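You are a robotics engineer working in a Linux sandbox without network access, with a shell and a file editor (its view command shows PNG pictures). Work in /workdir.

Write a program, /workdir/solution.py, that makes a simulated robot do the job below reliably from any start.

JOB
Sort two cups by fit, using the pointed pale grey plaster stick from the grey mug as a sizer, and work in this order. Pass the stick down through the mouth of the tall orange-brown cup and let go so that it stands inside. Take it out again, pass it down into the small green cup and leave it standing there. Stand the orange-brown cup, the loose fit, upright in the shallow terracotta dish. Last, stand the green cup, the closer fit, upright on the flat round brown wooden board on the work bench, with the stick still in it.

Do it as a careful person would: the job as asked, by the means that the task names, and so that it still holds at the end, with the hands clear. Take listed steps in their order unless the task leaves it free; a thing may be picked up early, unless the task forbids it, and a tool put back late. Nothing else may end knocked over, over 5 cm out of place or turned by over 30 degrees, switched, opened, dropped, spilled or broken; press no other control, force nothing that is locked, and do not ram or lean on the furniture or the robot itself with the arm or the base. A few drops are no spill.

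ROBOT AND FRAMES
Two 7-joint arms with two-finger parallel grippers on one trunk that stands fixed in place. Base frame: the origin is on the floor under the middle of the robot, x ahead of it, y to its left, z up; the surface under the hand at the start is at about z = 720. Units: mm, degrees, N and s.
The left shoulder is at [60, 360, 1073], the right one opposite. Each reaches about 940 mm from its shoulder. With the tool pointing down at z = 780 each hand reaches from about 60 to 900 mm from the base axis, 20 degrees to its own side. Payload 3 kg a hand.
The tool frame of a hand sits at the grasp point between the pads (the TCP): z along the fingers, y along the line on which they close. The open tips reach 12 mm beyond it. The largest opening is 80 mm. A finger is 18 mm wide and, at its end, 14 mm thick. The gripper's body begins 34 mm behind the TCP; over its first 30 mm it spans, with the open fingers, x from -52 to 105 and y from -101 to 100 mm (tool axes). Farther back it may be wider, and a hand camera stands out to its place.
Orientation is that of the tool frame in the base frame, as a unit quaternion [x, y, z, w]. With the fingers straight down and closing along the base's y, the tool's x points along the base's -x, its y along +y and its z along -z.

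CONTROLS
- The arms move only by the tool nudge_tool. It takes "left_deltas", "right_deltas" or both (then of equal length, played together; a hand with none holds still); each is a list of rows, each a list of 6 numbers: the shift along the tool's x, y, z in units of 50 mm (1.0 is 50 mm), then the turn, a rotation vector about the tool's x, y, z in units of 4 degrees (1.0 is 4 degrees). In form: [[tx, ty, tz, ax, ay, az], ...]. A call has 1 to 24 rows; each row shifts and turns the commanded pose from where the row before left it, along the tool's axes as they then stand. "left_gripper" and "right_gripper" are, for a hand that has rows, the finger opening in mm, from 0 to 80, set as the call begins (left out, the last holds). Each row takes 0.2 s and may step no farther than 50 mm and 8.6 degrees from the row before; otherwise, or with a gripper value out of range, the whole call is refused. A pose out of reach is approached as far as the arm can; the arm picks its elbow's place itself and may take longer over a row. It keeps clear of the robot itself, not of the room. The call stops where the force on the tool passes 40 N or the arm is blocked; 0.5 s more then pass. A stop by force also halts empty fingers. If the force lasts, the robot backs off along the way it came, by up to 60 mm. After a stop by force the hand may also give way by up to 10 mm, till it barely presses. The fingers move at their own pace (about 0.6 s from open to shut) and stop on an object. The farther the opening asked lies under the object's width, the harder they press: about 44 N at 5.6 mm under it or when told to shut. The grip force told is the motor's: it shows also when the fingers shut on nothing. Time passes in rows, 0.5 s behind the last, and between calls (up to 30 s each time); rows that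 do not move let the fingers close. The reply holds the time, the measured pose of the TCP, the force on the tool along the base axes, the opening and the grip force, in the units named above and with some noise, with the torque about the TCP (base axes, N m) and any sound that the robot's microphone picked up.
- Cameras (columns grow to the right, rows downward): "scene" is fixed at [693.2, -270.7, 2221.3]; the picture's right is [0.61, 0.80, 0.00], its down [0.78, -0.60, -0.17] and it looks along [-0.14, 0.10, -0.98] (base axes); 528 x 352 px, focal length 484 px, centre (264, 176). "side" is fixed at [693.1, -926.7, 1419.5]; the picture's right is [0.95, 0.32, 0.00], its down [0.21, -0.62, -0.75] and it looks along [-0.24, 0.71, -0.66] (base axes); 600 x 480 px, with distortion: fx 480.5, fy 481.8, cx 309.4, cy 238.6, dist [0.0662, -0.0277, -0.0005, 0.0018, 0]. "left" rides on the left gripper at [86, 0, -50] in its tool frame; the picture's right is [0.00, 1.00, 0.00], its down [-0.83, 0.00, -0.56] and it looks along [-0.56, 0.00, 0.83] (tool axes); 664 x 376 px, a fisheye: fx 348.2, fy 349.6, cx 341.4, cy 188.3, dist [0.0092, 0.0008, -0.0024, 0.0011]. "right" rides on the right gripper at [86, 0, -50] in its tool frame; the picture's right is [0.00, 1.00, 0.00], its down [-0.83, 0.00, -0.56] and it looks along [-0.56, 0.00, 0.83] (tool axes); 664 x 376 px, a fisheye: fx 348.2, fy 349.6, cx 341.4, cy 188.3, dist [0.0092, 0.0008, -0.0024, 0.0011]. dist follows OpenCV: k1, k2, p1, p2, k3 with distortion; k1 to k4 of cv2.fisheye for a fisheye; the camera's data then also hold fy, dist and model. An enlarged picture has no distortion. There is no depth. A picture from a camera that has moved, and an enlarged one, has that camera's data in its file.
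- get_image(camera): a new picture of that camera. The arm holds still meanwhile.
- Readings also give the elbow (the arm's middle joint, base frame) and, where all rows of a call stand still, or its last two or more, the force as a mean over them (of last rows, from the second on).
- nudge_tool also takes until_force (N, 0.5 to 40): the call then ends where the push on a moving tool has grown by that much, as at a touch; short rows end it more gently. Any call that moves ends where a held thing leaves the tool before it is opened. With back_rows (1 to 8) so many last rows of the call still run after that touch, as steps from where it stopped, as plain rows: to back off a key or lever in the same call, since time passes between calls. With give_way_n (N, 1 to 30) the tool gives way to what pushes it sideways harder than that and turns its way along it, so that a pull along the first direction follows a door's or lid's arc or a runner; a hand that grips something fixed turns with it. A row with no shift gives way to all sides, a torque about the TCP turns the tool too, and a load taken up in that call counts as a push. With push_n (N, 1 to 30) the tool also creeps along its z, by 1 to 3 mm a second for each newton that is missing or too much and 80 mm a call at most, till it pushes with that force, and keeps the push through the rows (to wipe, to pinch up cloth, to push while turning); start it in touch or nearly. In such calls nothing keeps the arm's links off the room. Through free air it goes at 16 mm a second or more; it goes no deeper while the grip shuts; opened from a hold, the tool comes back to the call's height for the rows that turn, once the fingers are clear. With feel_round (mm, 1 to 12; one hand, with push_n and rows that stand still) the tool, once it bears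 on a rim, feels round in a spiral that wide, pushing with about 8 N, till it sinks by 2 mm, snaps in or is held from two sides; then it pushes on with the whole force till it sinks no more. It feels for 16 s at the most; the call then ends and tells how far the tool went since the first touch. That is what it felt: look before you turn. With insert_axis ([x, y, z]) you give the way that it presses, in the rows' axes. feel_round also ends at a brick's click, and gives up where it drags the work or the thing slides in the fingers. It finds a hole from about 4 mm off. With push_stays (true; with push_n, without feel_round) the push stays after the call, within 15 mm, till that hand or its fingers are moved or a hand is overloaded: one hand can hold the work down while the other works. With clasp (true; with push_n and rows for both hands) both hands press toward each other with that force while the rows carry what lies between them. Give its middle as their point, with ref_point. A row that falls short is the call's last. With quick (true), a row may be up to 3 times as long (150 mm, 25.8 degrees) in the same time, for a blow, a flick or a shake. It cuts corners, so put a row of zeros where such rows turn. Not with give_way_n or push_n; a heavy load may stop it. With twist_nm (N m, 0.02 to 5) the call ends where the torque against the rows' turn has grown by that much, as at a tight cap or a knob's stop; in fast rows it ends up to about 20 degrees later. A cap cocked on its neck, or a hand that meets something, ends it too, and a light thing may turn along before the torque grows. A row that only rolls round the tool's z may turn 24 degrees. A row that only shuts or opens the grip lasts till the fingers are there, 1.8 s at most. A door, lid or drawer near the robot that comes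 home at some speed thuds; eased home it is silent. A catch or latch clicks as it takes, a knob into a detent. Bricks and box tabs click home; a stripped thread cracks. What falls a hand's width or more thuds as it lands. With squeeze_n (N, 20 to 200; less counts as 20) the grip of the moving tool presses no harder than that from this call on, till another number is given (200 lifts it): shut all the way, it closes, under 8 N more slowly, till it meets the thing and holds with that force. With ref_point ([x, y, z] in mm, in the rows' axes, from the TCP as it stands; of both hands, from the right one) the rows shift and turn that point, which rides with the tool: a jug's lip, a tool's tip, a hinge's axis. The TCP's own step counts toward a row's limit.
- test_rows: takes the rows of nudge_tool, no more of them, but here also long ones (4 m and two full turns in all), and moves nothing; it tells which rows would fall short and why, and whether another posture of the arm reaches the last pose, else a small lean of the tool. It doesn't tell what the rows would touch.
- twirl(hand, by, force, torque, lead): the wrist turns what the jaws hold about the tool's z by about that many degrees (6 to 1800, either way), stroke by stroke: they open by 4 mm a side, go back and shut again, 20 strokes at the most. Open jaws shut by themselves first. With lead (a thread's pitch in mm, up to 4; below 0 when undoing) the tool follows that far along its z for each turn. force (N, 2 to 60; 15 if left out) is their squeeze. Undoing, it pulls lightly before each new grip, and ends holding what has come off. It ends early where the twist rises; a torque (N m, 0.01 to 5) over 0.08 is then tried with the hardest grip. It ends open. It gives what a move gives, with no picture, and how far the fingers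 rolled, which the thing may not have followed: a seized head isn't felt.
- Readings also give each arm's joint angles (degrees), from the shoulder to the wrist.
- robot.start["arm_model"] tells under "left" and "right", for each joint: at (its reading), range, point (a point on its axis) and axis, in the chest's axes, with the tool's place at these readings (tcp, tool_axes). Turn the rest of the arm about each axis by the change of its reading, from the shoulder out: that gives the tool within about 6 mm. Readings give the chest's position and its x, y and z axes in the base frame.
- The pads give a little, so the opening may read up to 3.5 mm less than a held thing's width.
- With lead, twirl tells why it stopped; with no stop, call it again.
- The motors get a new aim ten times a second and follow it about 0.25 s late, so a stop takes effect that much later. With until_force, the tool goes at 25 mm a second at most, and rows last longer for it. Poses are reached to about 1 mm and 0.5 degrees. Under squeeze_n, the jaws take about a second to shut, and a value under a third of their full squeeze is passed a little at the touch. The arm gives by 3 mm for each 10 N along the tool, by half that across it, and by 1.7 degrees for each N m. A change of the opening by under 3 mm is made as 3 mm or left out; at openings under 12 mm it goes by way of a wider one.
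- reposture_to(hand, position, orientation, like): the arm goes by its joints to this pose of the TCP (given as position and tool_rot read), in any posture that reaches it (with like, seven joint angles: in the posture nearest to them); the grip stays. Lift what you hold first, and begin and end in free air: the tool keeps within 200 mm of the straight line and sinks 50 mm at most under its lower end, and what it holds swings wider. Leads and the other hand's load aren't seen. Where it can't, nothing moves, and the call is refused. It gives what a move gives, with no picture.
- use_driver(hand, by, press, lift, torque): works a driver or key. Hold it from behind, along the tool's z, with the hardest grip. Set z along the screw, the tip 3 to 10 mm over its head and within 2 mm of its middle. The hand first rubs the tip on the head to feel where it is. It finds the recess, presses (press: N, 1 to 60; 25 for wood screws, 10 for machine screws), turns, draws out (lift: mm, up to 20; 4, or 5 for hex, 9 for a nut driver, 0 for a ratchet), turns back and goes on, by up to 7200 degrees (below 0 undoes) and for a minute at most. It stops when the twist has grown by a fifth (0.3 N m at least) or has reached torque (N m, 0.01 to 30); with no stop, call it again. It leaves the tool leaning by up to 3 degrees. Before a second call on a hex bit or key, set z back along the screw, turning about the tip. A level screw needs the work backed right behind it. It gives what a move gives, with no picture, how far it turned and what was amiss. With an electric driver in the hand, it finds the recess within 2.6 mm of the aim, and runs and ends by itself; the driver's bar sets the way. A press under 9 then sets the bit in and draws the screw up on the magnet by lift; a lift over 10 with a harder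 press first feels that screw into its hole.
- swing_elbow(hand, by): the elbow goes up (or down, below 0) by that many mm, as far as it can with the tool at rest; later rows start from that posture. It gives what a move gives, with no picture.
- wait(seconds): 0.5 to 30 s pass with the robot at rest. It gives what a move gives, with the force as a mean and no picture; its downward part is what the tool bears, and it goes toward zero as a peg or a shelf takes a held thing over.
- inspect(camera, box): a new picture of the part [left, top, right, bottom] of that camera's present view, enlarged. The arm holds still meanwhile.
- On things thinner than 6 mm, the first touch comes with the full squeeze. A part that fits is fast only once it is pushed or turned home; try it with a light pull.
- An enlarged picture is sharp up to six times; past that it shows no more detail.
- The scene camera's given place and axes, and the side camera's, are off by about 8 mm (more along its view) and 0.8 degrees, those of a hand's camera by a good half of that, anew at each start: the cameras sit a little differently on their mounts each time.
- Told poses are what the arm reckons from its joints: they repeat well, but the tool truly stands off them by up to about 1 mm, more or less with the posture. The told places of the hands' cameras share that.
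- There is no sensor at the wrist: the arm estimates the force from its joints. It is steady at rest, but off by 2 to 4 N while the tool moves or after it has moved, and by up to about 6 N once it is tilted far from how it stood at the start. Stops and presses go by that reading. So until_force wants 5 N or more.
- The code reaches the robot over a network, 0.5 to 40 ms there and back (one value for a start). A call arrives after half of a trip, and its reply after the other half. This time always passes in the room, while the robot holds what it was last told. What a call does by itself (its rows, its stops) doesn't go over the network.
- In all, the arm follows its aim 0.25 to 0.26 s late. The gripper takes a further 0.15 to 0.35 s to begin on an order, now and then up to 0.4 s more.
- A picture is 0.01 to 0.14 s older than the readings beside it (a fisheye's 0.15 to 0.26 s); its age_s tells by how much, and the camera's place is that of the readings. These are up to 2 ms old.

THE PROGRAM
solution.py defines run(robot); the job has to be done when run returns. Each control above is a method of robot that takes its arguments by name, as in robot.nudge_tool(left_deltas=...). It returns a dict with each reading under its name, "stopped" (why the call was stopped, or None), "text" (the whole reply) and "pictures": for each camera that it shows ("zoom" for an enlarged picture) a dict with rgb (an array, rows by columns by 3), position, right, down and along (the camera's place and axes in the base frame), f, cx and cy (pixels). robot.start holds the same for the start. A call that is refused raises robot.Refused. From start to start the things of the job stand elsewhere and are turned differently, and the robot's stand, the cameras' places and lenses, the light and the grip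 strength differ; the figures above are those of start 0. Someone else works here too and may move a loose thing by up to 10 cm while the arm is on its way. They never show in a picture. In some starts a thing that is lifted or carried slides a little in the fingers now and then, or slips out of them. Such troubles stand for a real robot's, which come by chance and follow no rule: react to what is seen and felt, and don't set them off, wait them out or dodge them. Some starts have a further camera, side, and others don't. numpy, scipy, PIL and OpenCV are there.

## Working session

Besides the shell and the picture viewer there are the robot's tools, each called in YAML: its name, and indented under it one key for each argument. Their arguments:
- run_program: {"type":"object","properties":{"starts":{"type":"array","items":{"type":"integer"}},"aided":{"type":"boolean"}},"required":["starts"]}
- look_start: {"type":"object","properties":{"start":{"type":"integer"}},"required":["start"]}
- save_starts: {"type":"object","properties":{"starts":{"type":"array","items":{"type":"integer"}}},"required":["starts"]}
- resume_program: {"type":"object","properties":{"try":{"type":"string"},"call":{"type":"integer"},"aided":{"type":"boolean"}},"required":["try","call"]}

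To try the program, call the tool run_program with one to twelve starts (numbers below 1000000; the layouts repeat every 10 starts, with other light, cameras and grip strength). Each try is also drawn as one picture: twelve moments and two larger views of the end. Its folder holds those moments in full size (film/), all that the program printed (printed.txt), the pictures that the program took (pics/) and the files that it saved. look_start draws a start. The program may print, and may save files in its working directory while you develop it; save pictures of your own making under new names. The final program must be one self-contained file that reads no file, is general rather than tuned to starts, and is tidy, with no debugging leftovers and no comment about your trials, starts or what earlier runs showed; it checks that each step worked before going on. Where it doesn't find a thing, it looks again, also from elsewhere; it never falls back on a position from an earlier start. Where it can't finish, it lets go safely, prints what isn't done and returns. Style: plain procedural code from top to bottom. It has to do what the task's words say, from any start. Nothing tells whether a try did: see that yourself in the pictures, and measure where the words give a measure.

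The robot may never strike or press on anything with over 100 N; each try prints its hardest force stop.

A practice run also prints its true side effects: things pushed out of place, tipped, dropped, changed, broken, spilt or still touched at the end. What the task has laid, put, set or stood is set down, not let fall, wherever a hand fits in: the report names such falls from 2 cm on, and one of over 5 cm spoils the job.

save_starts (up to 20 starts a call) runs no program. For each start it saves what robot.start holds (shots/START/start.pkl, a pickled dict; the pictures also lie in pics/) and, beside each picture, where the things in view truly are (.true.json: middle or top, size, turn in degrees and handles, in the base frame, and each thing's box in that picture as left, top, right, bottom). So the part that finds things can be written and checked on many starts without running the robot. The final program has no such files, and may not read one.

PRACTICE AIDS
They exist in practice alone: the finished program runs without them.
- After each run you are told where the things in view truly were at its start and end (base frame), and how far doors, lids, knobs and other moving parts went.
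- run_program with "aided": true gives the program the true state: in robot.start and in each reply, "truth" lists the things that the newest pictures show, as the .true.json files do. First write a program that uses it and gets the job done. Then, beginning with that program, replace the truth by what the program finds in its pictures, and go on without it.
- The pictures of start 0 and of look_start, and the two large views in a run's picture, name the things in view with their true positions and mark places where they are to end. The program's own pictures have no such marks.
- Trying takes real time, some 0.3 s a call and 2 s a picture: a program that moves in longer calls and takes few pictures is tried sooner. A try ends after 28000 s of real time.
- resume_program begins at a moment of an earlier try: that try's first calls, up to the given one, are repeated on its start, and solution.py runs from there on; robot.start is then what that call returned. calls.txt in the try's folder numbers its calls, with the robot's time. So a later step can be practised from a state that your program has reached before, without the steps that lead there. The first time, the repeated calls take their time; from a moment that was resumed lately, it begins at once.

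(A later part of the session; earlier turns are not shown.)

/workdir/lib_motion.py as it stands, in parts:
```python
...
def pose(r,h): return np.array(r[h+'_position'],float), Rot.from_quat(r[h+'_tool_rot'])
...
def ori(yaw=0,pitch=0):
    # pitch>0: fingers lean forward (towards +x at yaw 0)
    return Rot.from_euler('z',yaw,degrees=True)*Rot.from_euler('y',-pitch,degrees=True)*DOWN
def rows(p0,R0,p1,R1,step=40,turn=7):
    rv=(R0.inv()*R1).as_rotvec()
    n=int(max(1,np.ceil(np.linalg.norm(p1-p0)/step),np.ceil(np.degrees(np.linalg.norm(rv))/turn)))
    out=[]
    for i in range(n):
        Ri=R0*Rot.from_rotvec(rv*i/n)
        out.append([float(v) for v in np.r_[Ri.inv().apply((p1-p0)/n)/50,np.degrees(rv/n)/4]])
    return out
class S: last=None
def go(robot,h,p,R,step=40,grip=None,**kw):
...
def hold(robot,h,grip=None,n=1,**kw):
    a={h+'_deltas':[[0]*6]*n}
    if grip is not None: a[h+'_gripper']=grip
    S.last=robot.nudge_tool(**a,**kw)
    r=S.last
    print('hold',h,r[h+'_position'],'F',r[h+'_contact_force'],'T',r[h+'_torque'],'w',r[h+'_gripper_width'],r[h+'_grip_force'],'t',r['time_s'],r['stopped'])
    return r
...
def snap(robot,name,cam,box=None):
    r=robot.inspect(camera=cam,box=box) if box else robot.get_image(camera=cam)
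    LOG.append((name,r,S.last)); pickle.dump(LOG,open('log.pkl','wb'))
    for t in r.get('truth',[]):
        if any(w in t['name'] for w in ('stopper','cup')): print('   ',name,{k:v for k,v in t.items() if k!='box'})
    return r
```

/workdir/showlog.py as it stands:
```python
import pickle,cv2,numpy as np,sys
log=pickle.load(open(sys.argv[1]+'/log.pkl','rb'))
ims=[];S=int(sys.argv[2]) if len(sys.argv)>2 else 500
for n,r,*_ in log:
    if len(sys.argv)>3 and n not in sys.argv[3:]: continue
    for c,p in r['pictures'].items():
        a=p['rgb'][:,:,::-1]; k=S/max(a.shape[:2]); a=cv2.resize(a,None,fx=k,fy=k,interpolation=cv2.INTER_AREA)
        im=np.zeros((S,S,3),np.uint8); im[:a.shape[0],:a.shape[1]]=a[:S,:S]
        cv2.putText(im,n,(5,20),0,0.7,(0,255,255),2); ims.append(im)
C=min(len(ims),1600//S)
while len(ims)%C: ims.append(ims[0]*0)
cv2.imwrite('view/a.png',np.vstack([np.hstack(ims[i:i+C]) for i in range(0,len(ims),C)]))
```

View /workdir/view/a.png

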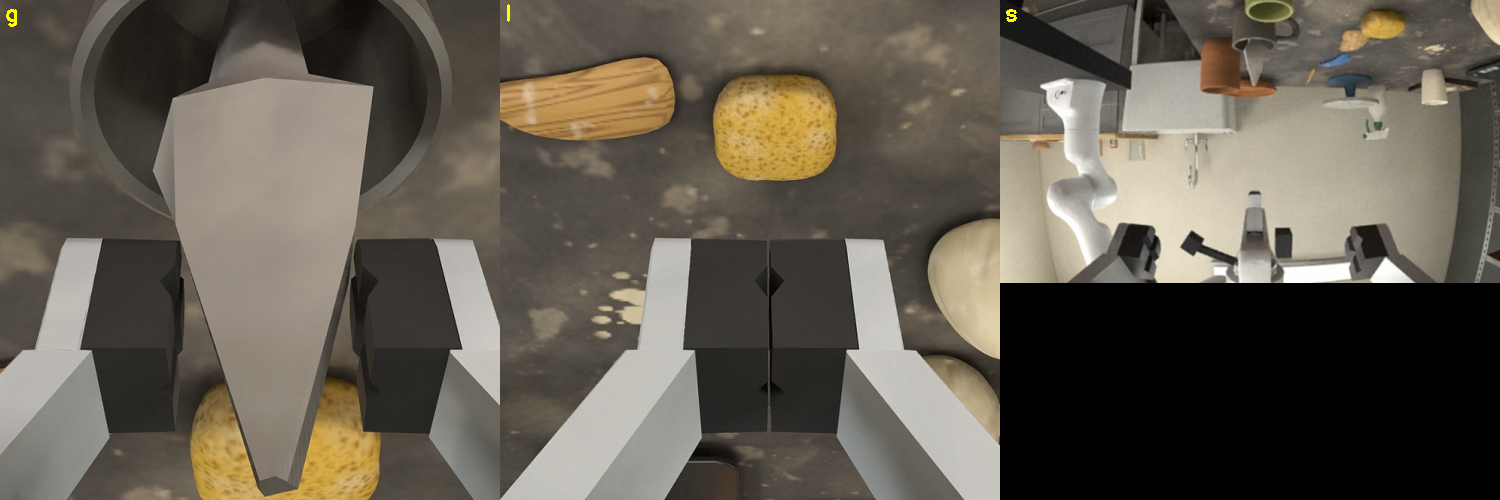

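```bash
cd /workdir; sed -i "s/if any(w in t\['name'\] for w in ('stopper','cup')): print.*/if 'stopper' in t['name']: print('   ',name,t['centre'],'yaw',t['yaw'],'tilt',t['tilt'],t['foot_top_z'])/" lib_motion.py
cat lib_motion.py > solution.py; cat >> solution.py <<'E'
def run(robot):
    S.last=robot.start
    st=np.array([580,-50,782.]); br=np.array([513,-188,769.]); gr=np.array([596,62,751.])
    go(robot,'left',[500,300,1100],ori())
    go(robot,'left',[580,250,1030],ori(-90,56))
    go(robot,'right',[st[0],st[1],900],ori(),grip=50)
    go(robot,'right',[st[0],st[1],806],ori(),step=15); hold(robot,'right',n=2)
    hold(robot,'right',0,n=5,squeeze_n=20)
    snap(robot,'g','right',[241,176,441,376])
    go(robot,'right',[st[0],st[1],900],ori(),step=10)
    go(robot,'right',[st[0],st[1],1000],ori(),step=20)
    hold(robot,'right',n=3)
    snap(robot,'l','right',[241,176,441,376])
    snap(robot,'s','left')
    for yaw in (0,30,60,85,-30,-60):
        go(robot,'right',[st[0],st[1],1000],ori(yaw),step=20); hold(robot,'right',n=2)
        snap(robot,'s%d'%yaw,'left',[266,100,416,250])
E
```

```text
(no output)
```

run_program:
  starts: [11]
  aided: true

```text
start 11: the program ran to its end; ended at 35 s after 30 calls; force stops 0; side effects: plaster stopper is still touched; picture: runs/004_start11/film.png
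truly, at the start (base frame, mm): plaster stopper middle [580.0, -50.0, 782.0], turned -90.0 degrees; brown bisque cup middle [513.0, -188.0, 769.0], turned -178.0 degrees; green cup middle [596.0, 62.0, 751.0], turned -171.0 degrees; terracotta dish middle [557.0, -526.0, 740.0], turned -126.0 degrees; round bat middle [657.0, 201.0, 724.0], turned -89.0 degrees; water pail middle [828.0, 358.0, 907.0], turned -90.0 degrees; grey mug middle [599.0, -50.0, 749.0], turned 0.0 degrees
truly, at the end (base frame, mm): plaster stopper middle [579.0, -49.0, 976.0], turned -150.0 degrees; brown bisque cup middle [513.0, -188.0, 769.0], turned -178.0 degrees; green cup middle [596.0, 62.0, 751.0], turned -171.0 degrees; terracotta dish middle [557.0, -526.0, 740.0], turned -126.0 degrees; round bat middle [657.0, 201.0, 724.0], turned -89.0 degrees; grey mug middle [599.0, -50.0, 749.0], turned 0.0 degrees; water pail middle [828.0, 358.0, 907.0], turned -90.0 degrees; throwing sponge middle [780.0, -40.0, 732.0]; wooden rib middle [773.0, -149.0, 723.0], turned -78.0 degrees; rubber kidney rib middle [779.0, -282.0, 723.0], turned -110.0 degrees; small porcelain lump middle [900.0, 101.0, 750.0]
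truly, parts that move: wheel speed knob turns from 0 (shut) to 200 (open) degrees: 0 at the start, 0 to 0 on the way, 0 at the end
-3.8, -1.2] w 80.0 0.0 t 4.9 []
go right [580. -50. 900.] -> [580.3 -50.2 899.5] ang 0.28 F [1.9, 0.6, -0.3] w 49.9 0.0 t 7.4 []
go right [580. -50. 806.] -> [580.3 -49.4 805.8] ang 0.36 F [0.1, 1.6, 0.7] w 49.9 0.1 t 9.4 []
hold right [580.3, -49.6, 806.1] F [0.1, 1.7, 0.7] T [-0.07, 0.0, 0.02] w 49.9 0.0 t 10.3 None
hold right [580.3, -49.5, 806.0] F [0.0, 1.5, 0.6] T [-0.07, 0.02, 0.04] w 29.6 18.2 t 12.8 None
    g [580.0, -49.0, 782.0] yaw -90.0 tilt 1 [726.0, 838.0]
go right [580. -50. 900.] -> [580.  -49.8 900. ] ang 0.16 F [2.1, -0.3, -1.5] w 29.6 18.3 t 15.4 []
go right [ 580.  -50. 1000.] -> [ 580.   -50.1 1000.1] ang 0.16 F [1.3, 1.1, -0.9] w 29.6 17.7 t 17.1 []
hold right [580.1, -50.1, 1000.2] F [1.2, 1.2, -0.7] T [-0.1, 0.07, -0.08] w 29.6 17.5 t 18.2 None
    l [580.0, -50.0, 976.0] yaw -90.0 tilt 2 [920.0, 1033.0]
    s [580.0, -50.0, 976.0] yaw -90.0 tilt 2 [920.0, 1033.0]
go right [ 580.  -50. 1000.] -> [ 580.1  -50.1 1000.1] ang 0.16 F [1.4, 1.2, -0.6] w 29.6 18.2 t 19.0 []
hold right [580.1, -50.1, 1000.1] F [0.9, 1.2, -0.5] T [-0.13, 0.02, -0.1] w 29.6 18.2 t 20.0 None
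    s0 [580.0, -50.0, 976.0] yaw -90.0 tilt 2 [920.0, 1033.0]
go right [ 580.  -50. 1000.] -> [ 580.2  -49.3 1000. ] ang 0.37 F [0.5, 0.5, 0.5] w 29.6 17.6 t 21.5 []
hold right [580.1, -49.3, 1000.0] F [0.5, 0.5, 0.4] T [0.01, 0.03, -0.1] w 29.6 18.2 t 22.5 None
    s30 [580.0, -49.0, 976.0] yaw -60.0 tilt 2 [919.0, 1032.0]
go right [ 580.  -50. 1000.] -> [579.8 -49.9 999.6] ang 0.26 F [-0.1, -0.3, -1.5] w 29.6 18.2 t 24.0 []
hold right [579.9, -49.9, 999.8] F [0.0, -0.1, -1.5] T [-0.06, -0.03, 0.03] w 29.6 18.0 t 25.0 None
    s60 [580.0, -50.0, 976.0] yaw -30.0 tilt 2 [919.0, 1032.0]
go right [ 580.  -50. 1000.] -> [ 580.3  -51.1 1000.6] ang 0.27 F [2.1, -0.7, 1.0] w 29.6 17.7 t 26.3 []
hold right [579.8, -50.6, 1000.4] F [2.3, -0.3, 0.2] T [0.11, 0.12, -0.01] w 29.6 18.4 t 27.2 None
    s85 [580.0, -50.0, 976.0] yaw -5.0 tilt 2 [920.0, 1033.0]
go right [ 580.  -50. 1000.] -> [ 580.3  -50.7 1000.9] ang 0.23 F [0.8, 2.6, -0.3] w 29.6 17.4 t 31.2 []
hold right [580.3, -50.7, 1000.5] F [1.4, 2.3, -0.6] T [-0.1, 0.11, -0.11] w 29.6 17.9 t 32.2 None
    s-30 [579.0, -50.0, 976.0] yaw -120.0 tilt 2 [920.0, 1033.0]
go right [ 580.  -50. 1000.] -> [579.9 -49.5 999.9] ang 0.36 F [0.6, 0.2, -1.2] w 29.6 17.3 t 33.7 []
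hold right [580.0, -49.5, 999.7] F [0.7, 0.1, -1.2] T [0.0, -0.07, -0.05] w 29.6 17.7 t 34.7 None
    s-60 [579.0, -49.0, 976.0] yaw -150.0 tilt 2 [919.0, 1032.0]
```

```bash
cd /workdir; cat runs/004_start11/printed.txt | head -20; python3 showlog.py runs/004_start11 530
```

```text
go left [ 500  300 1100] -> [ 499.2  299.7 1099.6] ang 0.28 F [-0.1, -3.2, -2.7] w 80.0 0.0 t 1.4 []
go left [ 580  250 1030] -> [ 581.1  250.4 1030. ] ang 0.16 F [1.5, -3.8, -1.2] w 80.0 0.0 t 4.9 []
go right [580. -50. 900.] -> [580.3 -50.2 899.5] ang 0.28 F [1.9, 0.6, -0.3] w 49.9 0.0 t 7.4 []
go right [580. -50. 806.] -> [580.3 -49.4 805.8] ang 0.36 F [0.1, 1.6, 0.7] w 49.9 0.1 t 9.4 []
hold right [580.3, -49.6, 806.1] F [0.1, 1.7, 0.7] T [-0.07, 0.0, 0.02] w 49.9 0.0 t 10.3 None
hold right [580.3, -49.5, 806.0] F [0.0, 1.5, 0.6] T [-0.07, 0.02, 0.04] w 29.6 18.2 t 12.8 None
    g [580.0, -49.0, 782.0] yaw -90.0 tilt 1 [726.0, 838.0]
go right [580. -50. 900.] -> [580.  -49.8 900. ] ang 0.16 F [2.1, -0.3, -1.5] w 29.6 18.3 t 15.4 []
go right [ 580.  -50. 1000.] -> [ 580.   -50.1 1000.1] ang 0.16 F [1.3, 1.1, -0.9] w 29.6 17.7 t 17.1 []
hold right [580.1, -50.1, 1000.2] F [1.2, 1.2, -0.7] T [-0.1, 0.07, -0.08] w 29.6 17.5 t 18.2 None
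    l [580.0, -50.0, 976.0] yaw -90.0 tilt 2 [920.0, 1033.0]
    s [580.0, -50.0, 976.0] yaw -90.0 tilt 2 [920.0, 1033.0]
go right [ 580.  -50. 1000.] -> [ 580.1  -50.1 1000.1] ang 0.16 F [1.4, 1.2, -0.6] w 29.6 18.2 t 19.0 []
hold right [580.1, -50.1, 1000.1] F [0.9, 1.2, -0.5] T [-0.13, 0.02, -0.1] w 29.6 18.2 t 20.0 None
    s0 [580.0, -50.0, 976.0] yaw -90.0 tilt 2 [920.0, 1033.0]
go right [ 580.  -50. 1000.] -> [ 580.2  -49.3 1000. ] ang 0.37 F [0.5, 0.5, 0.5] w 29.6 17.6 t 21.5 []
hold right [580.1, -49.3, 1000.0] F [0.5, 0.5, 0.4] T [0.01, 0.03, -0.1] w 29.6 18.2 t 22.5 None
    s30 [580.0, -49.0, 976.0] yaw -60.0 tilt 2 [919.0, 1032.0]
go right [ 580.  -50. 1000.] -> [579.8 -49.9 999.6] ang 0.26 F [-0.1, -0.3, -1.5] w 29.6 18.2 t 24.0 []
hold right [579.9, -49.9, 999.8] F [0.0, -0.1, -1.5] T [-0.06, -0.03, 0.03] w 29.6 18.0 t 25.0 None
```

View /workdir/view/a.png

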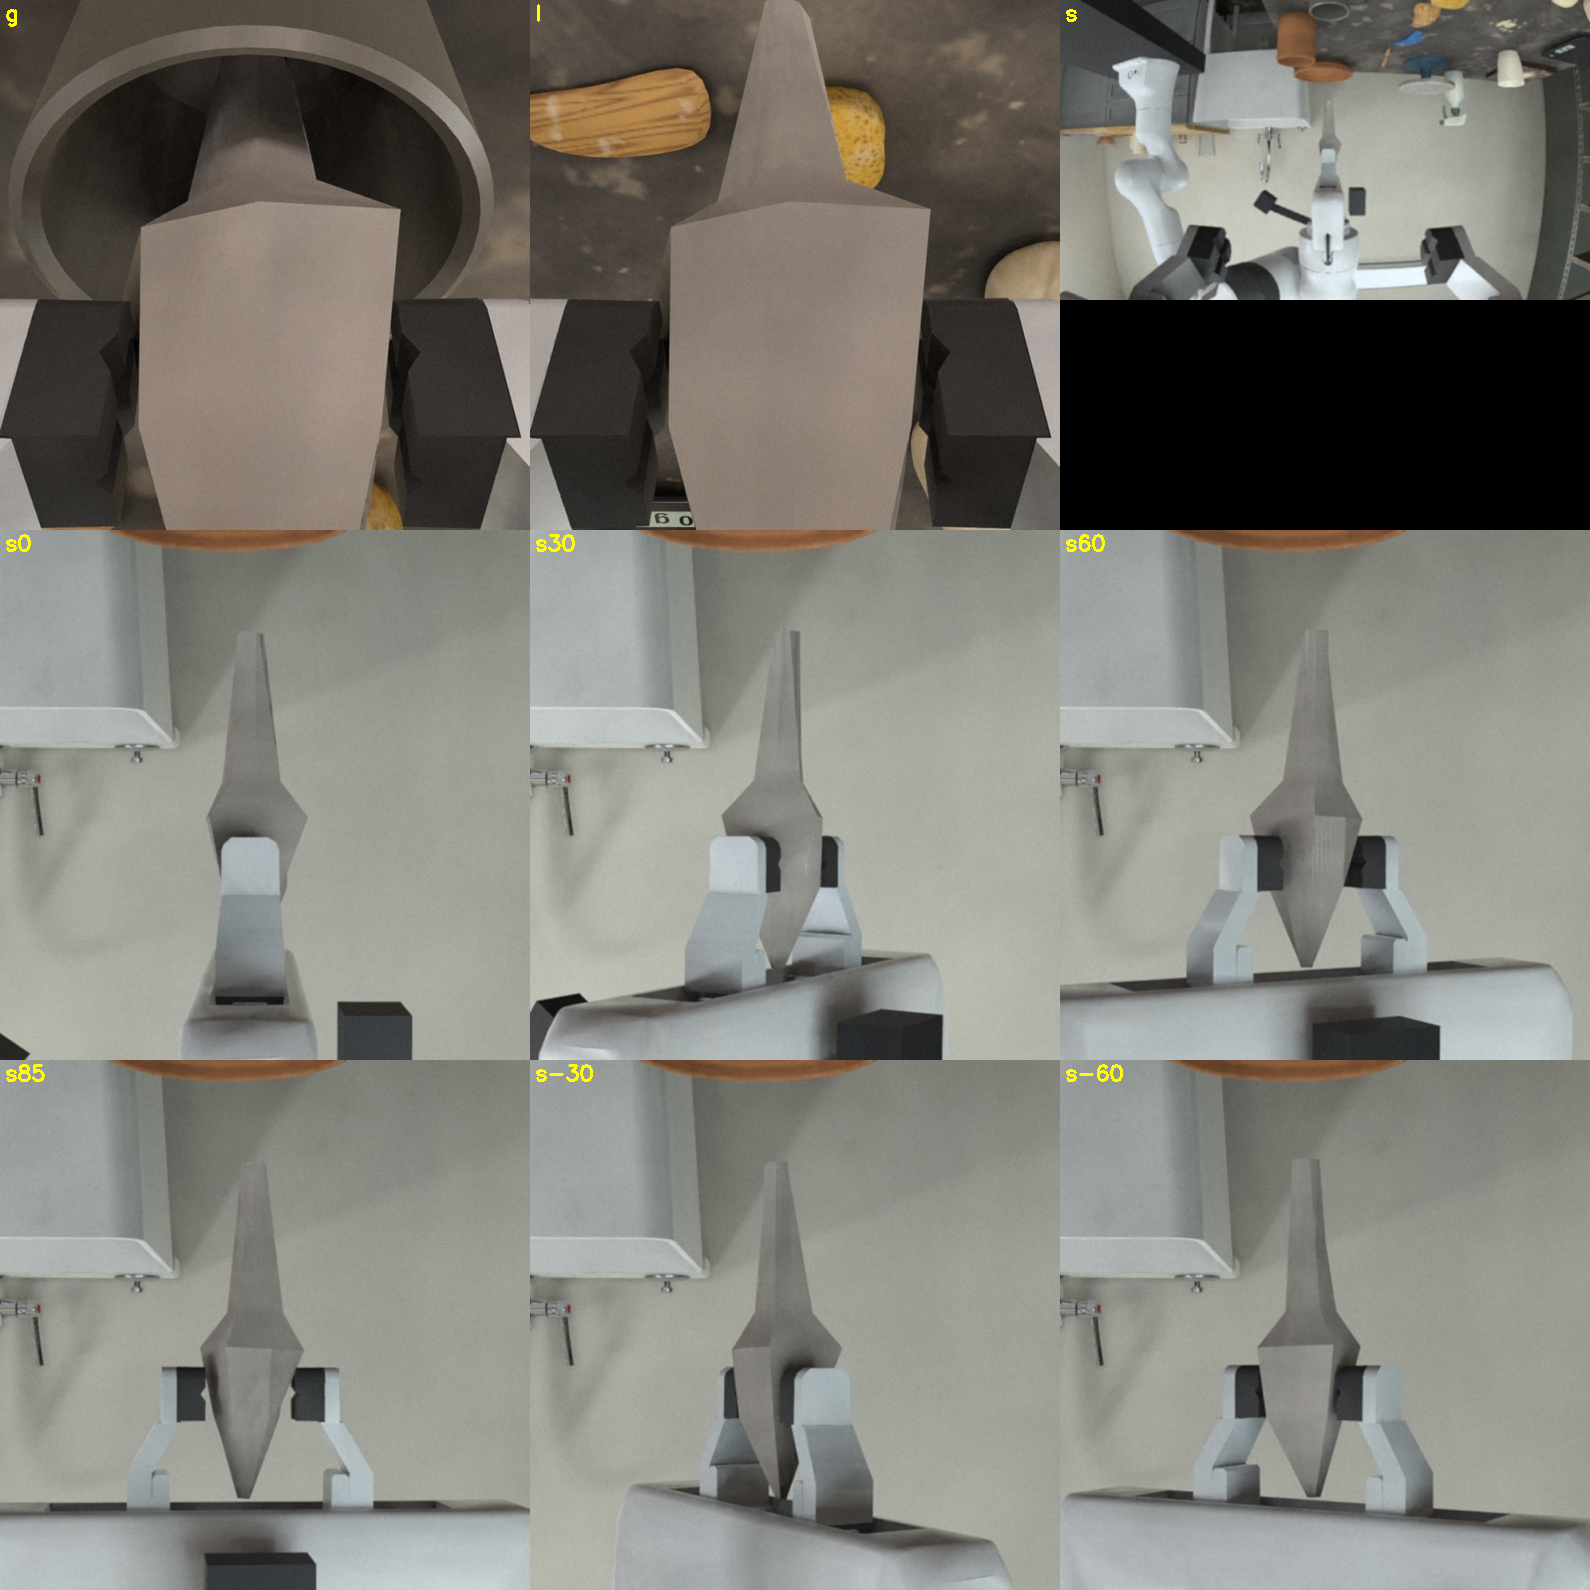

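```bash
cd /workdir; cat lib_motion.py > solution.py; cat >> solution.py <<'E'
def run(robot):
    S.last=robot.start
    st=np.array([580,-50,782.]); br=np.array([513,-188,769.]); gr=np.array([596,62,751.])
    go(robot,'left',[500,300,1100],ori())
    go(robot,'right',[st[0],st[1],900],ori(),grip=50)
    go(robot,'right',[st[0],st[1],818],ori(),step=15); hold(robot,'right',n=2)
    hold(robot,'right',0,n=5,squeeze_n=30)
    snap(robot,'g','right',[201,96,481,376])
    go(robot,'right',[st[0],st[1],930],ori(),step=20)
    go(robot,'right',[br[0],br[1],930],ori(),step=20)
    snap(robot,'over','right',[201,26,481,306])
    go(robot,'right',[br[0],br[1],845],ori(),step=20)
    hold(robot,'right',n=3)
    go(robot,'right',[br[0],br[1],812],ori(),step=2,until_force=5)
    hold(robot,'right',n=3)
    snap(robot,'in','right',[201,96,481,376])
    hold(robot,'right',33,n=5)
    snap(robot,'rel','right',[201,96,481,376])
    go(robot,'right',[br[0],br[1],880],ori(),step=10)
    hold(robot,'right',n=5)
    snap(robot,'up','right',[201,26,481,306])
    go(robot,'right',[br[0],br[1]-30,880],ori(),grip=0)
    go(robot,'right',[br[0],br[1]-30,844],ori())
    for d in (-14,-10,-6,-2,3):
        go(robot,'right',[br[0],br[1]+d,844],ori(),step=2)
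        hold(robot,'right',n=3)
        snap(robot,'push%d'%d,'right',[201,96,481,376])
    go(robot,'right',[br[0],br[1]-10,880],ori(),grip=0)
    hold(robot,'right',n=5)
    snap(robot,'up','right',[201,26,481,306])
E
```

```text
(no output)
```

run_program:
  starts: [11]
  aided: true

```text
start 11: the program ran to its end; ended at 42 s after 39 calls; force stops 0; side effects: none; picture: runs/005_start11/film.png
truly, at the start (base frame, mm): plaster stopper middle [580.0, -50.0, 782.0], turned -90.0 degrees; brown bisque cup middle [513.0, -188.0, 769.0], turned -178.0 degrees; green cup middle [596.0, 62.0, 751.0], turned -171.0 degrees; terracotta dish middle [557.0, -526.0, 740.0], turned -126.0 degrees; round bat middle [657.0, 201.0, 724.0], turned -89.0 degrees; water pail middle [828.0, 358.0, 907.0], turned -90.0 degrees; grey mug middle [599.0, -50.0, 749.0], turned 0.0 degrees
truly, at the end (base frame, mm): plaster stopper middle [512.0, -174.0, 782.0], turned -90.0 degrees; brown bisque cup middle [513.0, -188.0, 769.0], turned -178.0 degrees; green cup middle [596.0, 62.0, 751.0], turned -171.0 degrees; terracotta dish middle [557.0, -526.0, 740.0], turned -126.0 degrees; round bat middle [657.0, 201.0, 724.0], turned -89.0 degrees; grey mug middle [599.0, -50.0, 749.0], turned 0.0 degrees; wooden rib middle [773.0, -149.0, 723.0], turned -78.0 degrees; rubber kidney rib middle [779.0, -282.0, 723.0], turned -110.0 degrees; throwing sponge middle [780.0, -40.0, 732.0]; wooden modeling stick middle [745.0, -440.0, 724.0], turned -85.0 degrees; water pail middle [828.0, 358.0, 907.0], turned -90.0 degrees
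truly, parts that move: banding wheel head turns from 0 (shut) to 360 (open) degrees: -0 at the start, -0 to -0 on the way, -0 at the end
ight [ 513. -188.  812.] -> [ 513.  -188.2  819.9] ang 0.11 F [1.2, 0.9, 1.5] w 23.8 31.8 t 18.6 []
hold right [513.1, -188.2, 819.9] F [1.3, 0.8, 1.1] T [-0.12, 0.12, -0.02] w 23.8 31.4 t 19.7 None
    in [513.0, -188.0, 783.0] yaw -90.0 tilt 2 [726.0, 840.0]
hold right [513.1, -188.2, 819.8] F [1.3, 0.9, 0.9] T [-0.12, 0.12, -0.02] w 32.8 0.1 t 21.4 None
    rel [512.0, -190.0, 783.0] yaw -90.0 tilt 0 [727.0, 839.0]
go right [ 513. -188.  880.] -> [ 512.5 -188.2  879.6] ang 0.11 F [0.3, 0.4, -0.5] w 32.8 0.1 t 23.4 []
hold right [512.6, -188.3, 879.8] F [0.3, 0.2, -0.4] T [0.09, 0.04, -0.1] w 32.8 0.1 t 24.9 None
    up [512.0, -190.0, 783.0] yaw -90.0 tilt 0 [727.0, 839.0]
go right [ 513. -218.  880.] -> [ 513.5 -217.6  880. ] ang 0.49 F [2.2, 0.2, 0.1] w 0.0 24.0 t 26.2 []
go right [ 513. -218.  844.] -> [ 512.9 -218.6  844.1] ang 0.36 F [1.6, 0.6, -1.7] w 0.0 23.9 t 26.9 []
go right [ 513. -202.  844.] -> [ 512.9 -202.3  844.1] ang 0.26 F [1.6, 0.6, -1.7] w 0.0 24.4 t 29.3 []
hold right [513.2, -201.8, 843.9] F [1.4, 0.6, -1.9] T [-0.01, 0.1, -0.02] w 0.0 24.5 t 30.4 None
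    push-14 [512.0, -174.0, 782.0] yaw -90.0 tilt 16 [723.0, 840.0]
go right [ 513. -198.  844.] -> [ 512.3 -198.   843.9] ang 0.26 F [1.4, 1.3, -1.5] w 0.0 24.2 t 31.4 []
hold right [512.4, -198.2, 844.0] F [1.5, 1.2, -1.7] T [0.03, 0.03, -0.03] w 0.0 23.9 t 32.5 None
    push-10 [512.0, -174.0, 782.0] yaw -90.0 tilt 16 [723.0, 840.0]
go right [ 513. -194.  844.] -> [ 513.1 -194.2  844. ] ang 0.36 F [1.7, 0.8, -1.1] w 0.0 23.8 t 33.7 []
hold right [513.1, -194.3, 844.1] F [1.5, 0.8, -1.1] T [-0.03, 0.05, -0.1] w 0.0 24.0 t 34.8 None
    push-6 [512.0, -174.0, 782.0] yaw -90.0 tilt 16 [723.0, 840.0]
go right [ 513. -190.  844.] -> [ 513.2 -189.6  844.4] ang 0.2 F [1.3, 0.5, -1.0] w 0.0 24.0 t 36.0 []
hold right [513.3, -189.4, 844.6] F [1.5, 0.5, -1.0] T [-0.03, 0.11, 0.08] w 0.0 24.5 t 37.1 None
    push-2 [512.0, -174.0, 782.0] yaw -90.0 tilt 16 [723.0, 840.0]
go right [ 513. -185.  844.] -> [ 513.  -185.6  843.5] ang 0.2 F [1.6, 0.7, -0.5] w 0.0 24.2 t 38.3 []
hold right [513.0, -185.7, 843.6] F [1.7, 0.7, -0.6] T [-0.01, 0.13, 0.09] w 0.0 23.9 t 39.4 None
    push3 [512.0, -174.0, 782.0] yaw -90.0 tilt 16 [723.0, 840.0]
go right [ 513. -198.  880.] -> [ 513.6 -197.9  879.7] ang 0.34 F [0.9, 1.8, -0.3] w 0.0 24.4 t 40.2 []
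hold right [513.4, -197.8, 879.9] F [0.4, 1.5, 0.6] T [-0.09, 0.0, -0.03] w 0.0 24.8 t 41.7 None
    up [512.0, -174.0, 782.0] yaw -90.0 tilt 16 [723.0, 840.0]
```

```bash
cd /workdir; cat runs/005_start11/printed.txt | head -20; python3 showlog.py runs/005_start11 400
```

```text
go left [ 500  300 1100] -> [ 499.2  299.7 1099.6] ang 0.28 F [-0.1, -3.2, -2.7] w 80.0 0.0 t 1.4 []
go right [580. -50. 900.] -> [580.5 -50.5 899.3] ang 0.26 F [0.4, 0.3, 1.7] w 49.9 0.1 t 3.9 []
go right [580. -50. 818.] -> [579.5 -49.4 818.3] ang 0.36 F [0.0, 1.1, -1.4] w 49.9 0.0 t 5.6 []
hold right [579.6, -49.5, 818.7] F [0.0, 1.2, -1.4] T [-0.09, -0.09, 0.04] w 49.9 0.1 t 6.6 None
hold right [579.6, -49.5, 818.6] F [-0.4, 1.1, -1.2] T [-0.05, -0.14, 0.04] w 24.2 31.3 t 8.5 None
    g [580.0, -49.0, 782.0] yaw -90.0 tilt 1 [726.0, 838.0]
go right [580. -50. 930.] -> [580.1 -49.9 930.2] ang 0.11 F [1.6, -0.3, -2.0] w 24.2 31.1 t 10.2 []
go right [ 513. -188.  930.] -> [ 512.7 -188.   930.4] ang 0.11 F [1.0, 0.3, -1.8] w 23.8 30.6 t 12.4 []
    over [513.0, -188.0, 894.0] yaw -90.0 tilt 1 [837.0, 950.0]
go right [ 513. -188.  845.] -> [ 512.8 -188.4  845.3] ang 0.0 F [1.5, -0.6, 0.3] w 23.8 30.7 t 13.9 []
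hold right [513.0, -188.5, 845.3] F [1.4, -0.3, 0.3] T [0.03, 0.01, -0.06] w 23.8 30.5 t 15.1 None
STOP stopped in row 15 (right hand): the force on the tool changed by as much as was asked; the commanded pose now lies on the row's line, as far along as the tool got
go right [ 513. -188.  812.] -> [ 513.  -188.2  819.9] ang 0.11 F [1.2, 0.9, 1.5] w 23.8 31.8 t 18.6 []
hold right [513.1, -188.2, 819.9] F [1.3, 0.8, 1.1] T [-0.12, 0.12, -0.02] w 23.8 31.4 t 19.7 None
    in [513.0, -188.0, 783.0] yaw -90.0 tilt 2 [726.0, 840.0]
hold right [513.1, -188.2, 819.8] F [1.3, 0.9, 0.9] T [-0.12, 0.12, -0.02] w 32.8 0.1 t 21.4 None
    rel [512.0, -190.0, 783.0] yaw -90.0 tilt 0 [727.0, 839.0]
go right [ 513. -188.  880.] -> [ 512.5 -188.2  879.6] ang 0.11 F [0.3, 0.4, -0.5] w 32.8 0.1 t 23.4 []
hold right [512.6, -188.3, 879.8] F [0.3, 0.2, -0.4] T [0.09, 0.04, -0.1] w 32.8 0.1 t 24.9 None
    up [512.0, -190.0, 783.0] yaw -90.0 tilt 0 [727.0, 839.0]
```

View /workdir/view/a.png

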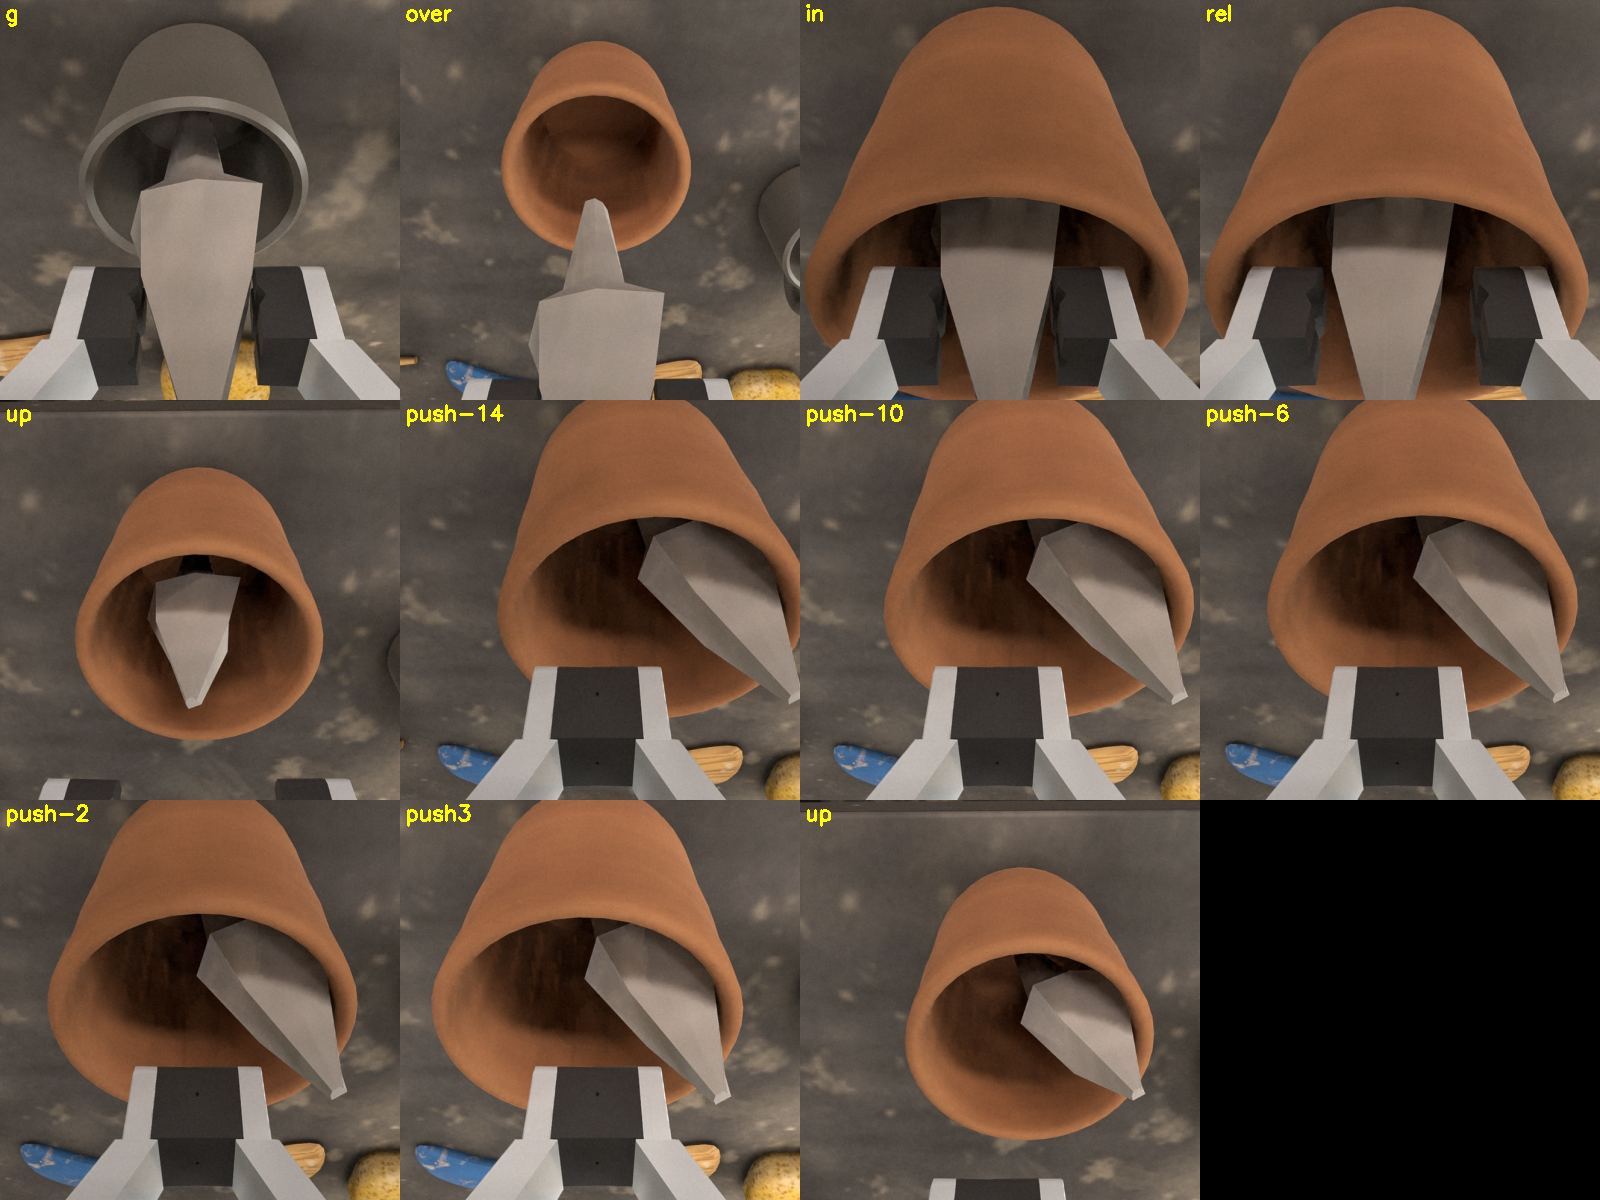

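```bash
cd /workdir; cat lib_motion.py > solution.py; cat >> solution.py <<'E'
def run(robot):
    S.last=robot.start
    st=np.array([580,-50,782.]); br=np.array([513,-188,769.]); gr=np.array([596,62,751.]); dish=[557,-526]; bat=[657,201]
    # lift the leaning stick by its point
    x,y=512,-190+24
    go(robot,'right',[x,y,880],ori(90),grip=40)
    go(robot,'right',[x,y,832],ori(90),step=10)
    hold(robot,'right',0,n=5,squeeze_n=30)
    snap(robot,'g','right',[201,96,481,376])
    go(robot,'right',[x,y-10,950],ori(90),step=10)
    snap(robot,'l','right',[201,96,481,376])
    go(robot,'right',[x,y-10,950],ori(90,-16),step=10)
    snap(robot,'l2','right',[201,96,481,376])
    go(robot,'right',[gr[0],gr[1],950],ori(90,-16),step=20)
    r=snap(robot,'l3','right',[201,96,481,376])
    go(robot,'right',[gr[0],gr[1],860],ori(90,-16),step=20)
    go(robot,'right',[gr[0],gr[1],815],ori(90,-16),step=2,until_force=5)
    snap(robot,'in','right',[201,96,481,376])
    hold(robot,'right',40,n=5)
    go(robot,'right',[gr[0],gr[1],900],ori(90,-16),step=20)
    snap(robot,'up','right')
    go(robot,'right',[br[0],br[1]-35,900],ori(0),grip=30)
    go(robot,'right',[br[0],br[1]-35,812],ori(0),step=10)
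    hold(robot,'right',0,n=5,squeeze_n=40)
    snap(robot,'pinch','right')
    go(robot,'right',[br[0],br[1]-35,872],ori(0),step=10)
    hold(robot,'right',n=3)
    r=snap(robot,'lift','right'); print([t for t in r['truth'] if 'brown' in t['name']])
    go(robot,'right',[dish[0],dish[1]-35,872],ori(0),step=20)
    hold(robot,'right',n=3)
    r=snap(robot,'over','right'); print([t for t in r['truth'] if 'brown' in t['name']])
    go(robot,'right',[dish[0],dish[1]-35,810],ori(0),step=3,until_force=5)
    hold(robot,'right',30,n=5)
    go(robot,'right',[dish[0],dish[1]-35,950],ori(0),step=20)
    r=snap(robot,'set','right'); print([t for t in r['truth'] if 'brown' in t['name']])
    go(robot,'left',[500,200,1000],ori(-100))
    go(robot,'left',[520,120,950],ori(-200))
    print(S.last['text'])
    p0,R0=pose(S.last,'left')
    r=robot.test_rows(left_deltas=rows(p0,R0,np.array([596,62,770.]),ori(-200,-55))); print(r)
    r=robot.test_rows(left_deltas=rows(p0,R0,np.array([1196,62,770.]),ori(-200,-55),step=100)); print(r)
    R=ori(-200,-55); z=R.apply([0,0,1])
    g=np.array([596,62,768.])
    go(robot,'left',g-np.array([z[0],z[1],0])*100+[0,0,40],R)
    snap(robot,'pre','left')
    go(robot,'left',g-np.array([z[0],z[1],0])*60,R,step=10)
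    go(robot,'left',g,R,step=10)
    snap(robot,'at','left')
    hold(robot,'left',0,n=5,squeeze_n=30)
    print(S.last['text'])
    snap(robot,'shut','left')
    snap(robot,'side','side',[300,120,460,280])
    go(robot,'left',g+[0,0,25],R,step=10)
    go(robot,'left',[bat[0],bat[1],793],R,step=20)
    r=snap(robot,'bat','left'); print([t for t in r['truth'] if 'green' in t['name']])
    go(robot,'left',[bat[0],bat[1],770],R,step=3,until_force=5)
    hold(robot,'left',80,n=5)
    go(robot,'left',np.array([bat[0],bat[1],790])-np.array([z[0],z[1],0])*100,R,step=10)
    snap(robot,'end','left')
E
```

```text
(no output)
```

resume_program:
  try: "005_start11"
  call: 39
  aided: true

```text
start 11: the program ran to its end; ended at 116 s after 49 calls; force stops 0; side effects: none; picture: runs/006_start11/film.png
truly, at the start (base frame, mm): plaster stopper middle [580.0, -50.0, 782.0], turned -90.0 degrees; brown bisque cup middle [513.0, -188.0, 769.0], turned -178.0 degrees; green cup middle [596.0, 62.0, 751.0], turned -171.0 degrees; terracotta dish middle [557.0, -526.0, 740.0], turned -126.0 degrees; round bat middle [657.0, 201.0, 724.0], turned -89.0 degrees; water pail middle [828.0, 358.0, 907.0], turned -90.0 degrees; grey mug middle [599.0, -50.0, 749.0], turned 0.0 degrees
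truly, at the end (base frame, mm): plaster stopper middle [553.0, -525.0, 784.0], turned -108.0 degrees; brown bisque cup middle [558.0, -527.0, 776.0], turned -178.0 degrees; green cup middle [657.0, 200.0, 760.0], turned -171.0 degrees; terracotta dish middle [557.0, -526.0, 740.0], turned -126.0 degrees; round bat middle [657.0, 201.0, 724.0], turned -89.0 degrees; grey mug middle [599.0, -50.0, 749.0], turned 0.0 degrees; water pail middle [828.0, 358.0, 907.0], turned -90.0 degrees; wooden modeling stick middle [745.0, -440.0, 724.0], turned -85.0 degrees; throwing sponge middle [780.0, -40.0, 732.0]; small porcelain lump middle [900.0, 101.0, 750.0]; banding wheel head middle [880.0, -470.0, 796.0], turned to -0.0 degrees (shut 0.0, open 360.0); banding wheel middle [880.0, -470.0, 749.0], turned -90.0 degrees; rubber kidney rib middle [779.0, -282.0, 723.0], turned -110.0 degrees; wooden rib middle [773.0, -149.0, 723.0], turned -78.0 degrees; mister trigger middle [981.0, -567.0, 865.0], turned to -0.0 degrees (shut 0.0, open 20.0)
truly, parts that move: banding wheel head turns from 0 (shut) to 360 (open) degrees: -0 at the start, -0 to -0 on the way, -0 at the end; mister trigger turns from 0 (shut) to 20 (open) degrees: -0 at the start, -0 to -0 on the way, -0 at the end
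'now': -0.0, 'shut_open': [0.0, 20.0]}], 'pictures': {}}
go left [519.  90. 808.] -> [519.9  90.3 808.4] ang 0.85 F [2.8, -4.4, -0.6] w 80.0 0.1 t 101.2 []
    pre [553.0, -525.0, 784.0] yaw -108.0 tilt 32 [724.0, 844.0]
go left [549.8  78.8 768. ] -> [549.2  78.7 767.3] ang 0.65 F [2.3, -5.8, 0.0] w 80.0 0.0 t 103.0 []
go left [596.  62. 768.] -> [595.7  63.2 768.4] ang 0.28 F [2.4, -4.7, -0.7] w 80.0 0.1 t 104.5 []
    at [553.0, -525.0, 784.0] yaw -108.0 tilt 32 [724.0, 844.0]
hold left [595.7, 62.7, 768.3] F [2.0, -4.6, -0.3] T [0.35, -0.09, 0.08] w 48.8 31.2 t 106.5 None
time_s: 106.5
left_position: [595.7, 62.7, 768.3]
left_tool_rot: [0.873, -0.152, 0.456, 0.08]
left_contact_force: [2.0, -4.6, -0.3]
left_mean force: [2.02, -4.59, -0.41]
left_torque: [0.35, -0.09, 0.08]
left_gripper_width: 48.8
left_grip_force: 31.2
left_joint angles: [-19.9, 52.5, 45.7, 121.5, -159.7, 42.5, -48.2]
left_elbow: [348.9, 402.1, 1219.1]
right_position: [556.5, -560.3, 950.0]
right_tool_rot: [0.001, 1.0, -0.001, 0.001]
right_contact_force: [2.5, 0.9, -1.4]
right_mean force: [2.57, 0.87, -1.24]
right_torque: [-0.04, 0.17, -0.06]
right_gripper_width: 30.0
right_grip_force: 0.1
right_joint angles: [-14.6, 7.2, -7.4, 128.9, 1.3, 43.8, -22.8]
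right_elbow: [174.1, -401.0, 1376.0]
left joints allow a turn about the tool's z of: [200.0, -200.0]
chest position: [-0.1, -0.1, 1073.0]
chest axes: [[1.0, 0.0, 0.0], [0.0, 1.0, 0.0], [0.0, 0.0, 1.0]]
    shut [553.0, -525.0, 784.0] yaw -108.0 tilt 32 [724.0, 844.0]
    side [553.0, -525.0, 784.0] yaw -108.0 tilt 32 [724.0, 844.0]
go left [596.  62. 793.] -> [595.8  61.4 793. ] ang 0.16 F [2.4, -5.6, -0.3] w 48.8 30.6 t 107.7 []
go left [657 201 793] -> [657.3 201.4 792.5] ang 0.16 F [-0.5, -4.8, -0.2] w 48.8 31.0 t 109.8 []
    bat [553.0, -525.0, 784.0] yaw -108.0 tilt 32 [724.0, 844.0]
[{'name': 'green cup', 'centre': [658.0, 201.0, 775.0], 'size': [50.0, 50.0, 62.0], 'yaw': -171.0, 'tilt': 1, 'foot_top_z': [744.0, 807.0]}]
STOP stopped in row 7 (left hand): the force on the tool changed by as much as was asked; the commanded pose now lies on the row's line, as far along as the tool got
go left [657 201 770] -> [656.5 200.2 777.3] ang 0.13 F [2.0, -4.9, 0.9] w 48.8 31.0 t 111.9 []
hold left [657.1, 201.0, 777.5] F [1.8, -4.4, 1.4] T [0.48, 0.11, 0.24] w 80.0 0.0 t 113.8 None
go left [580. 229. 790.] -> [580.7 229.  791.8] ang 0.62 F [2.6, -6.4, 0.4] w 80.0 0.1 t 116.3 []
    end [553.0, -525.0, 784.0] yaw -108.0 tilt 32 [724.0, 844.0]
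```

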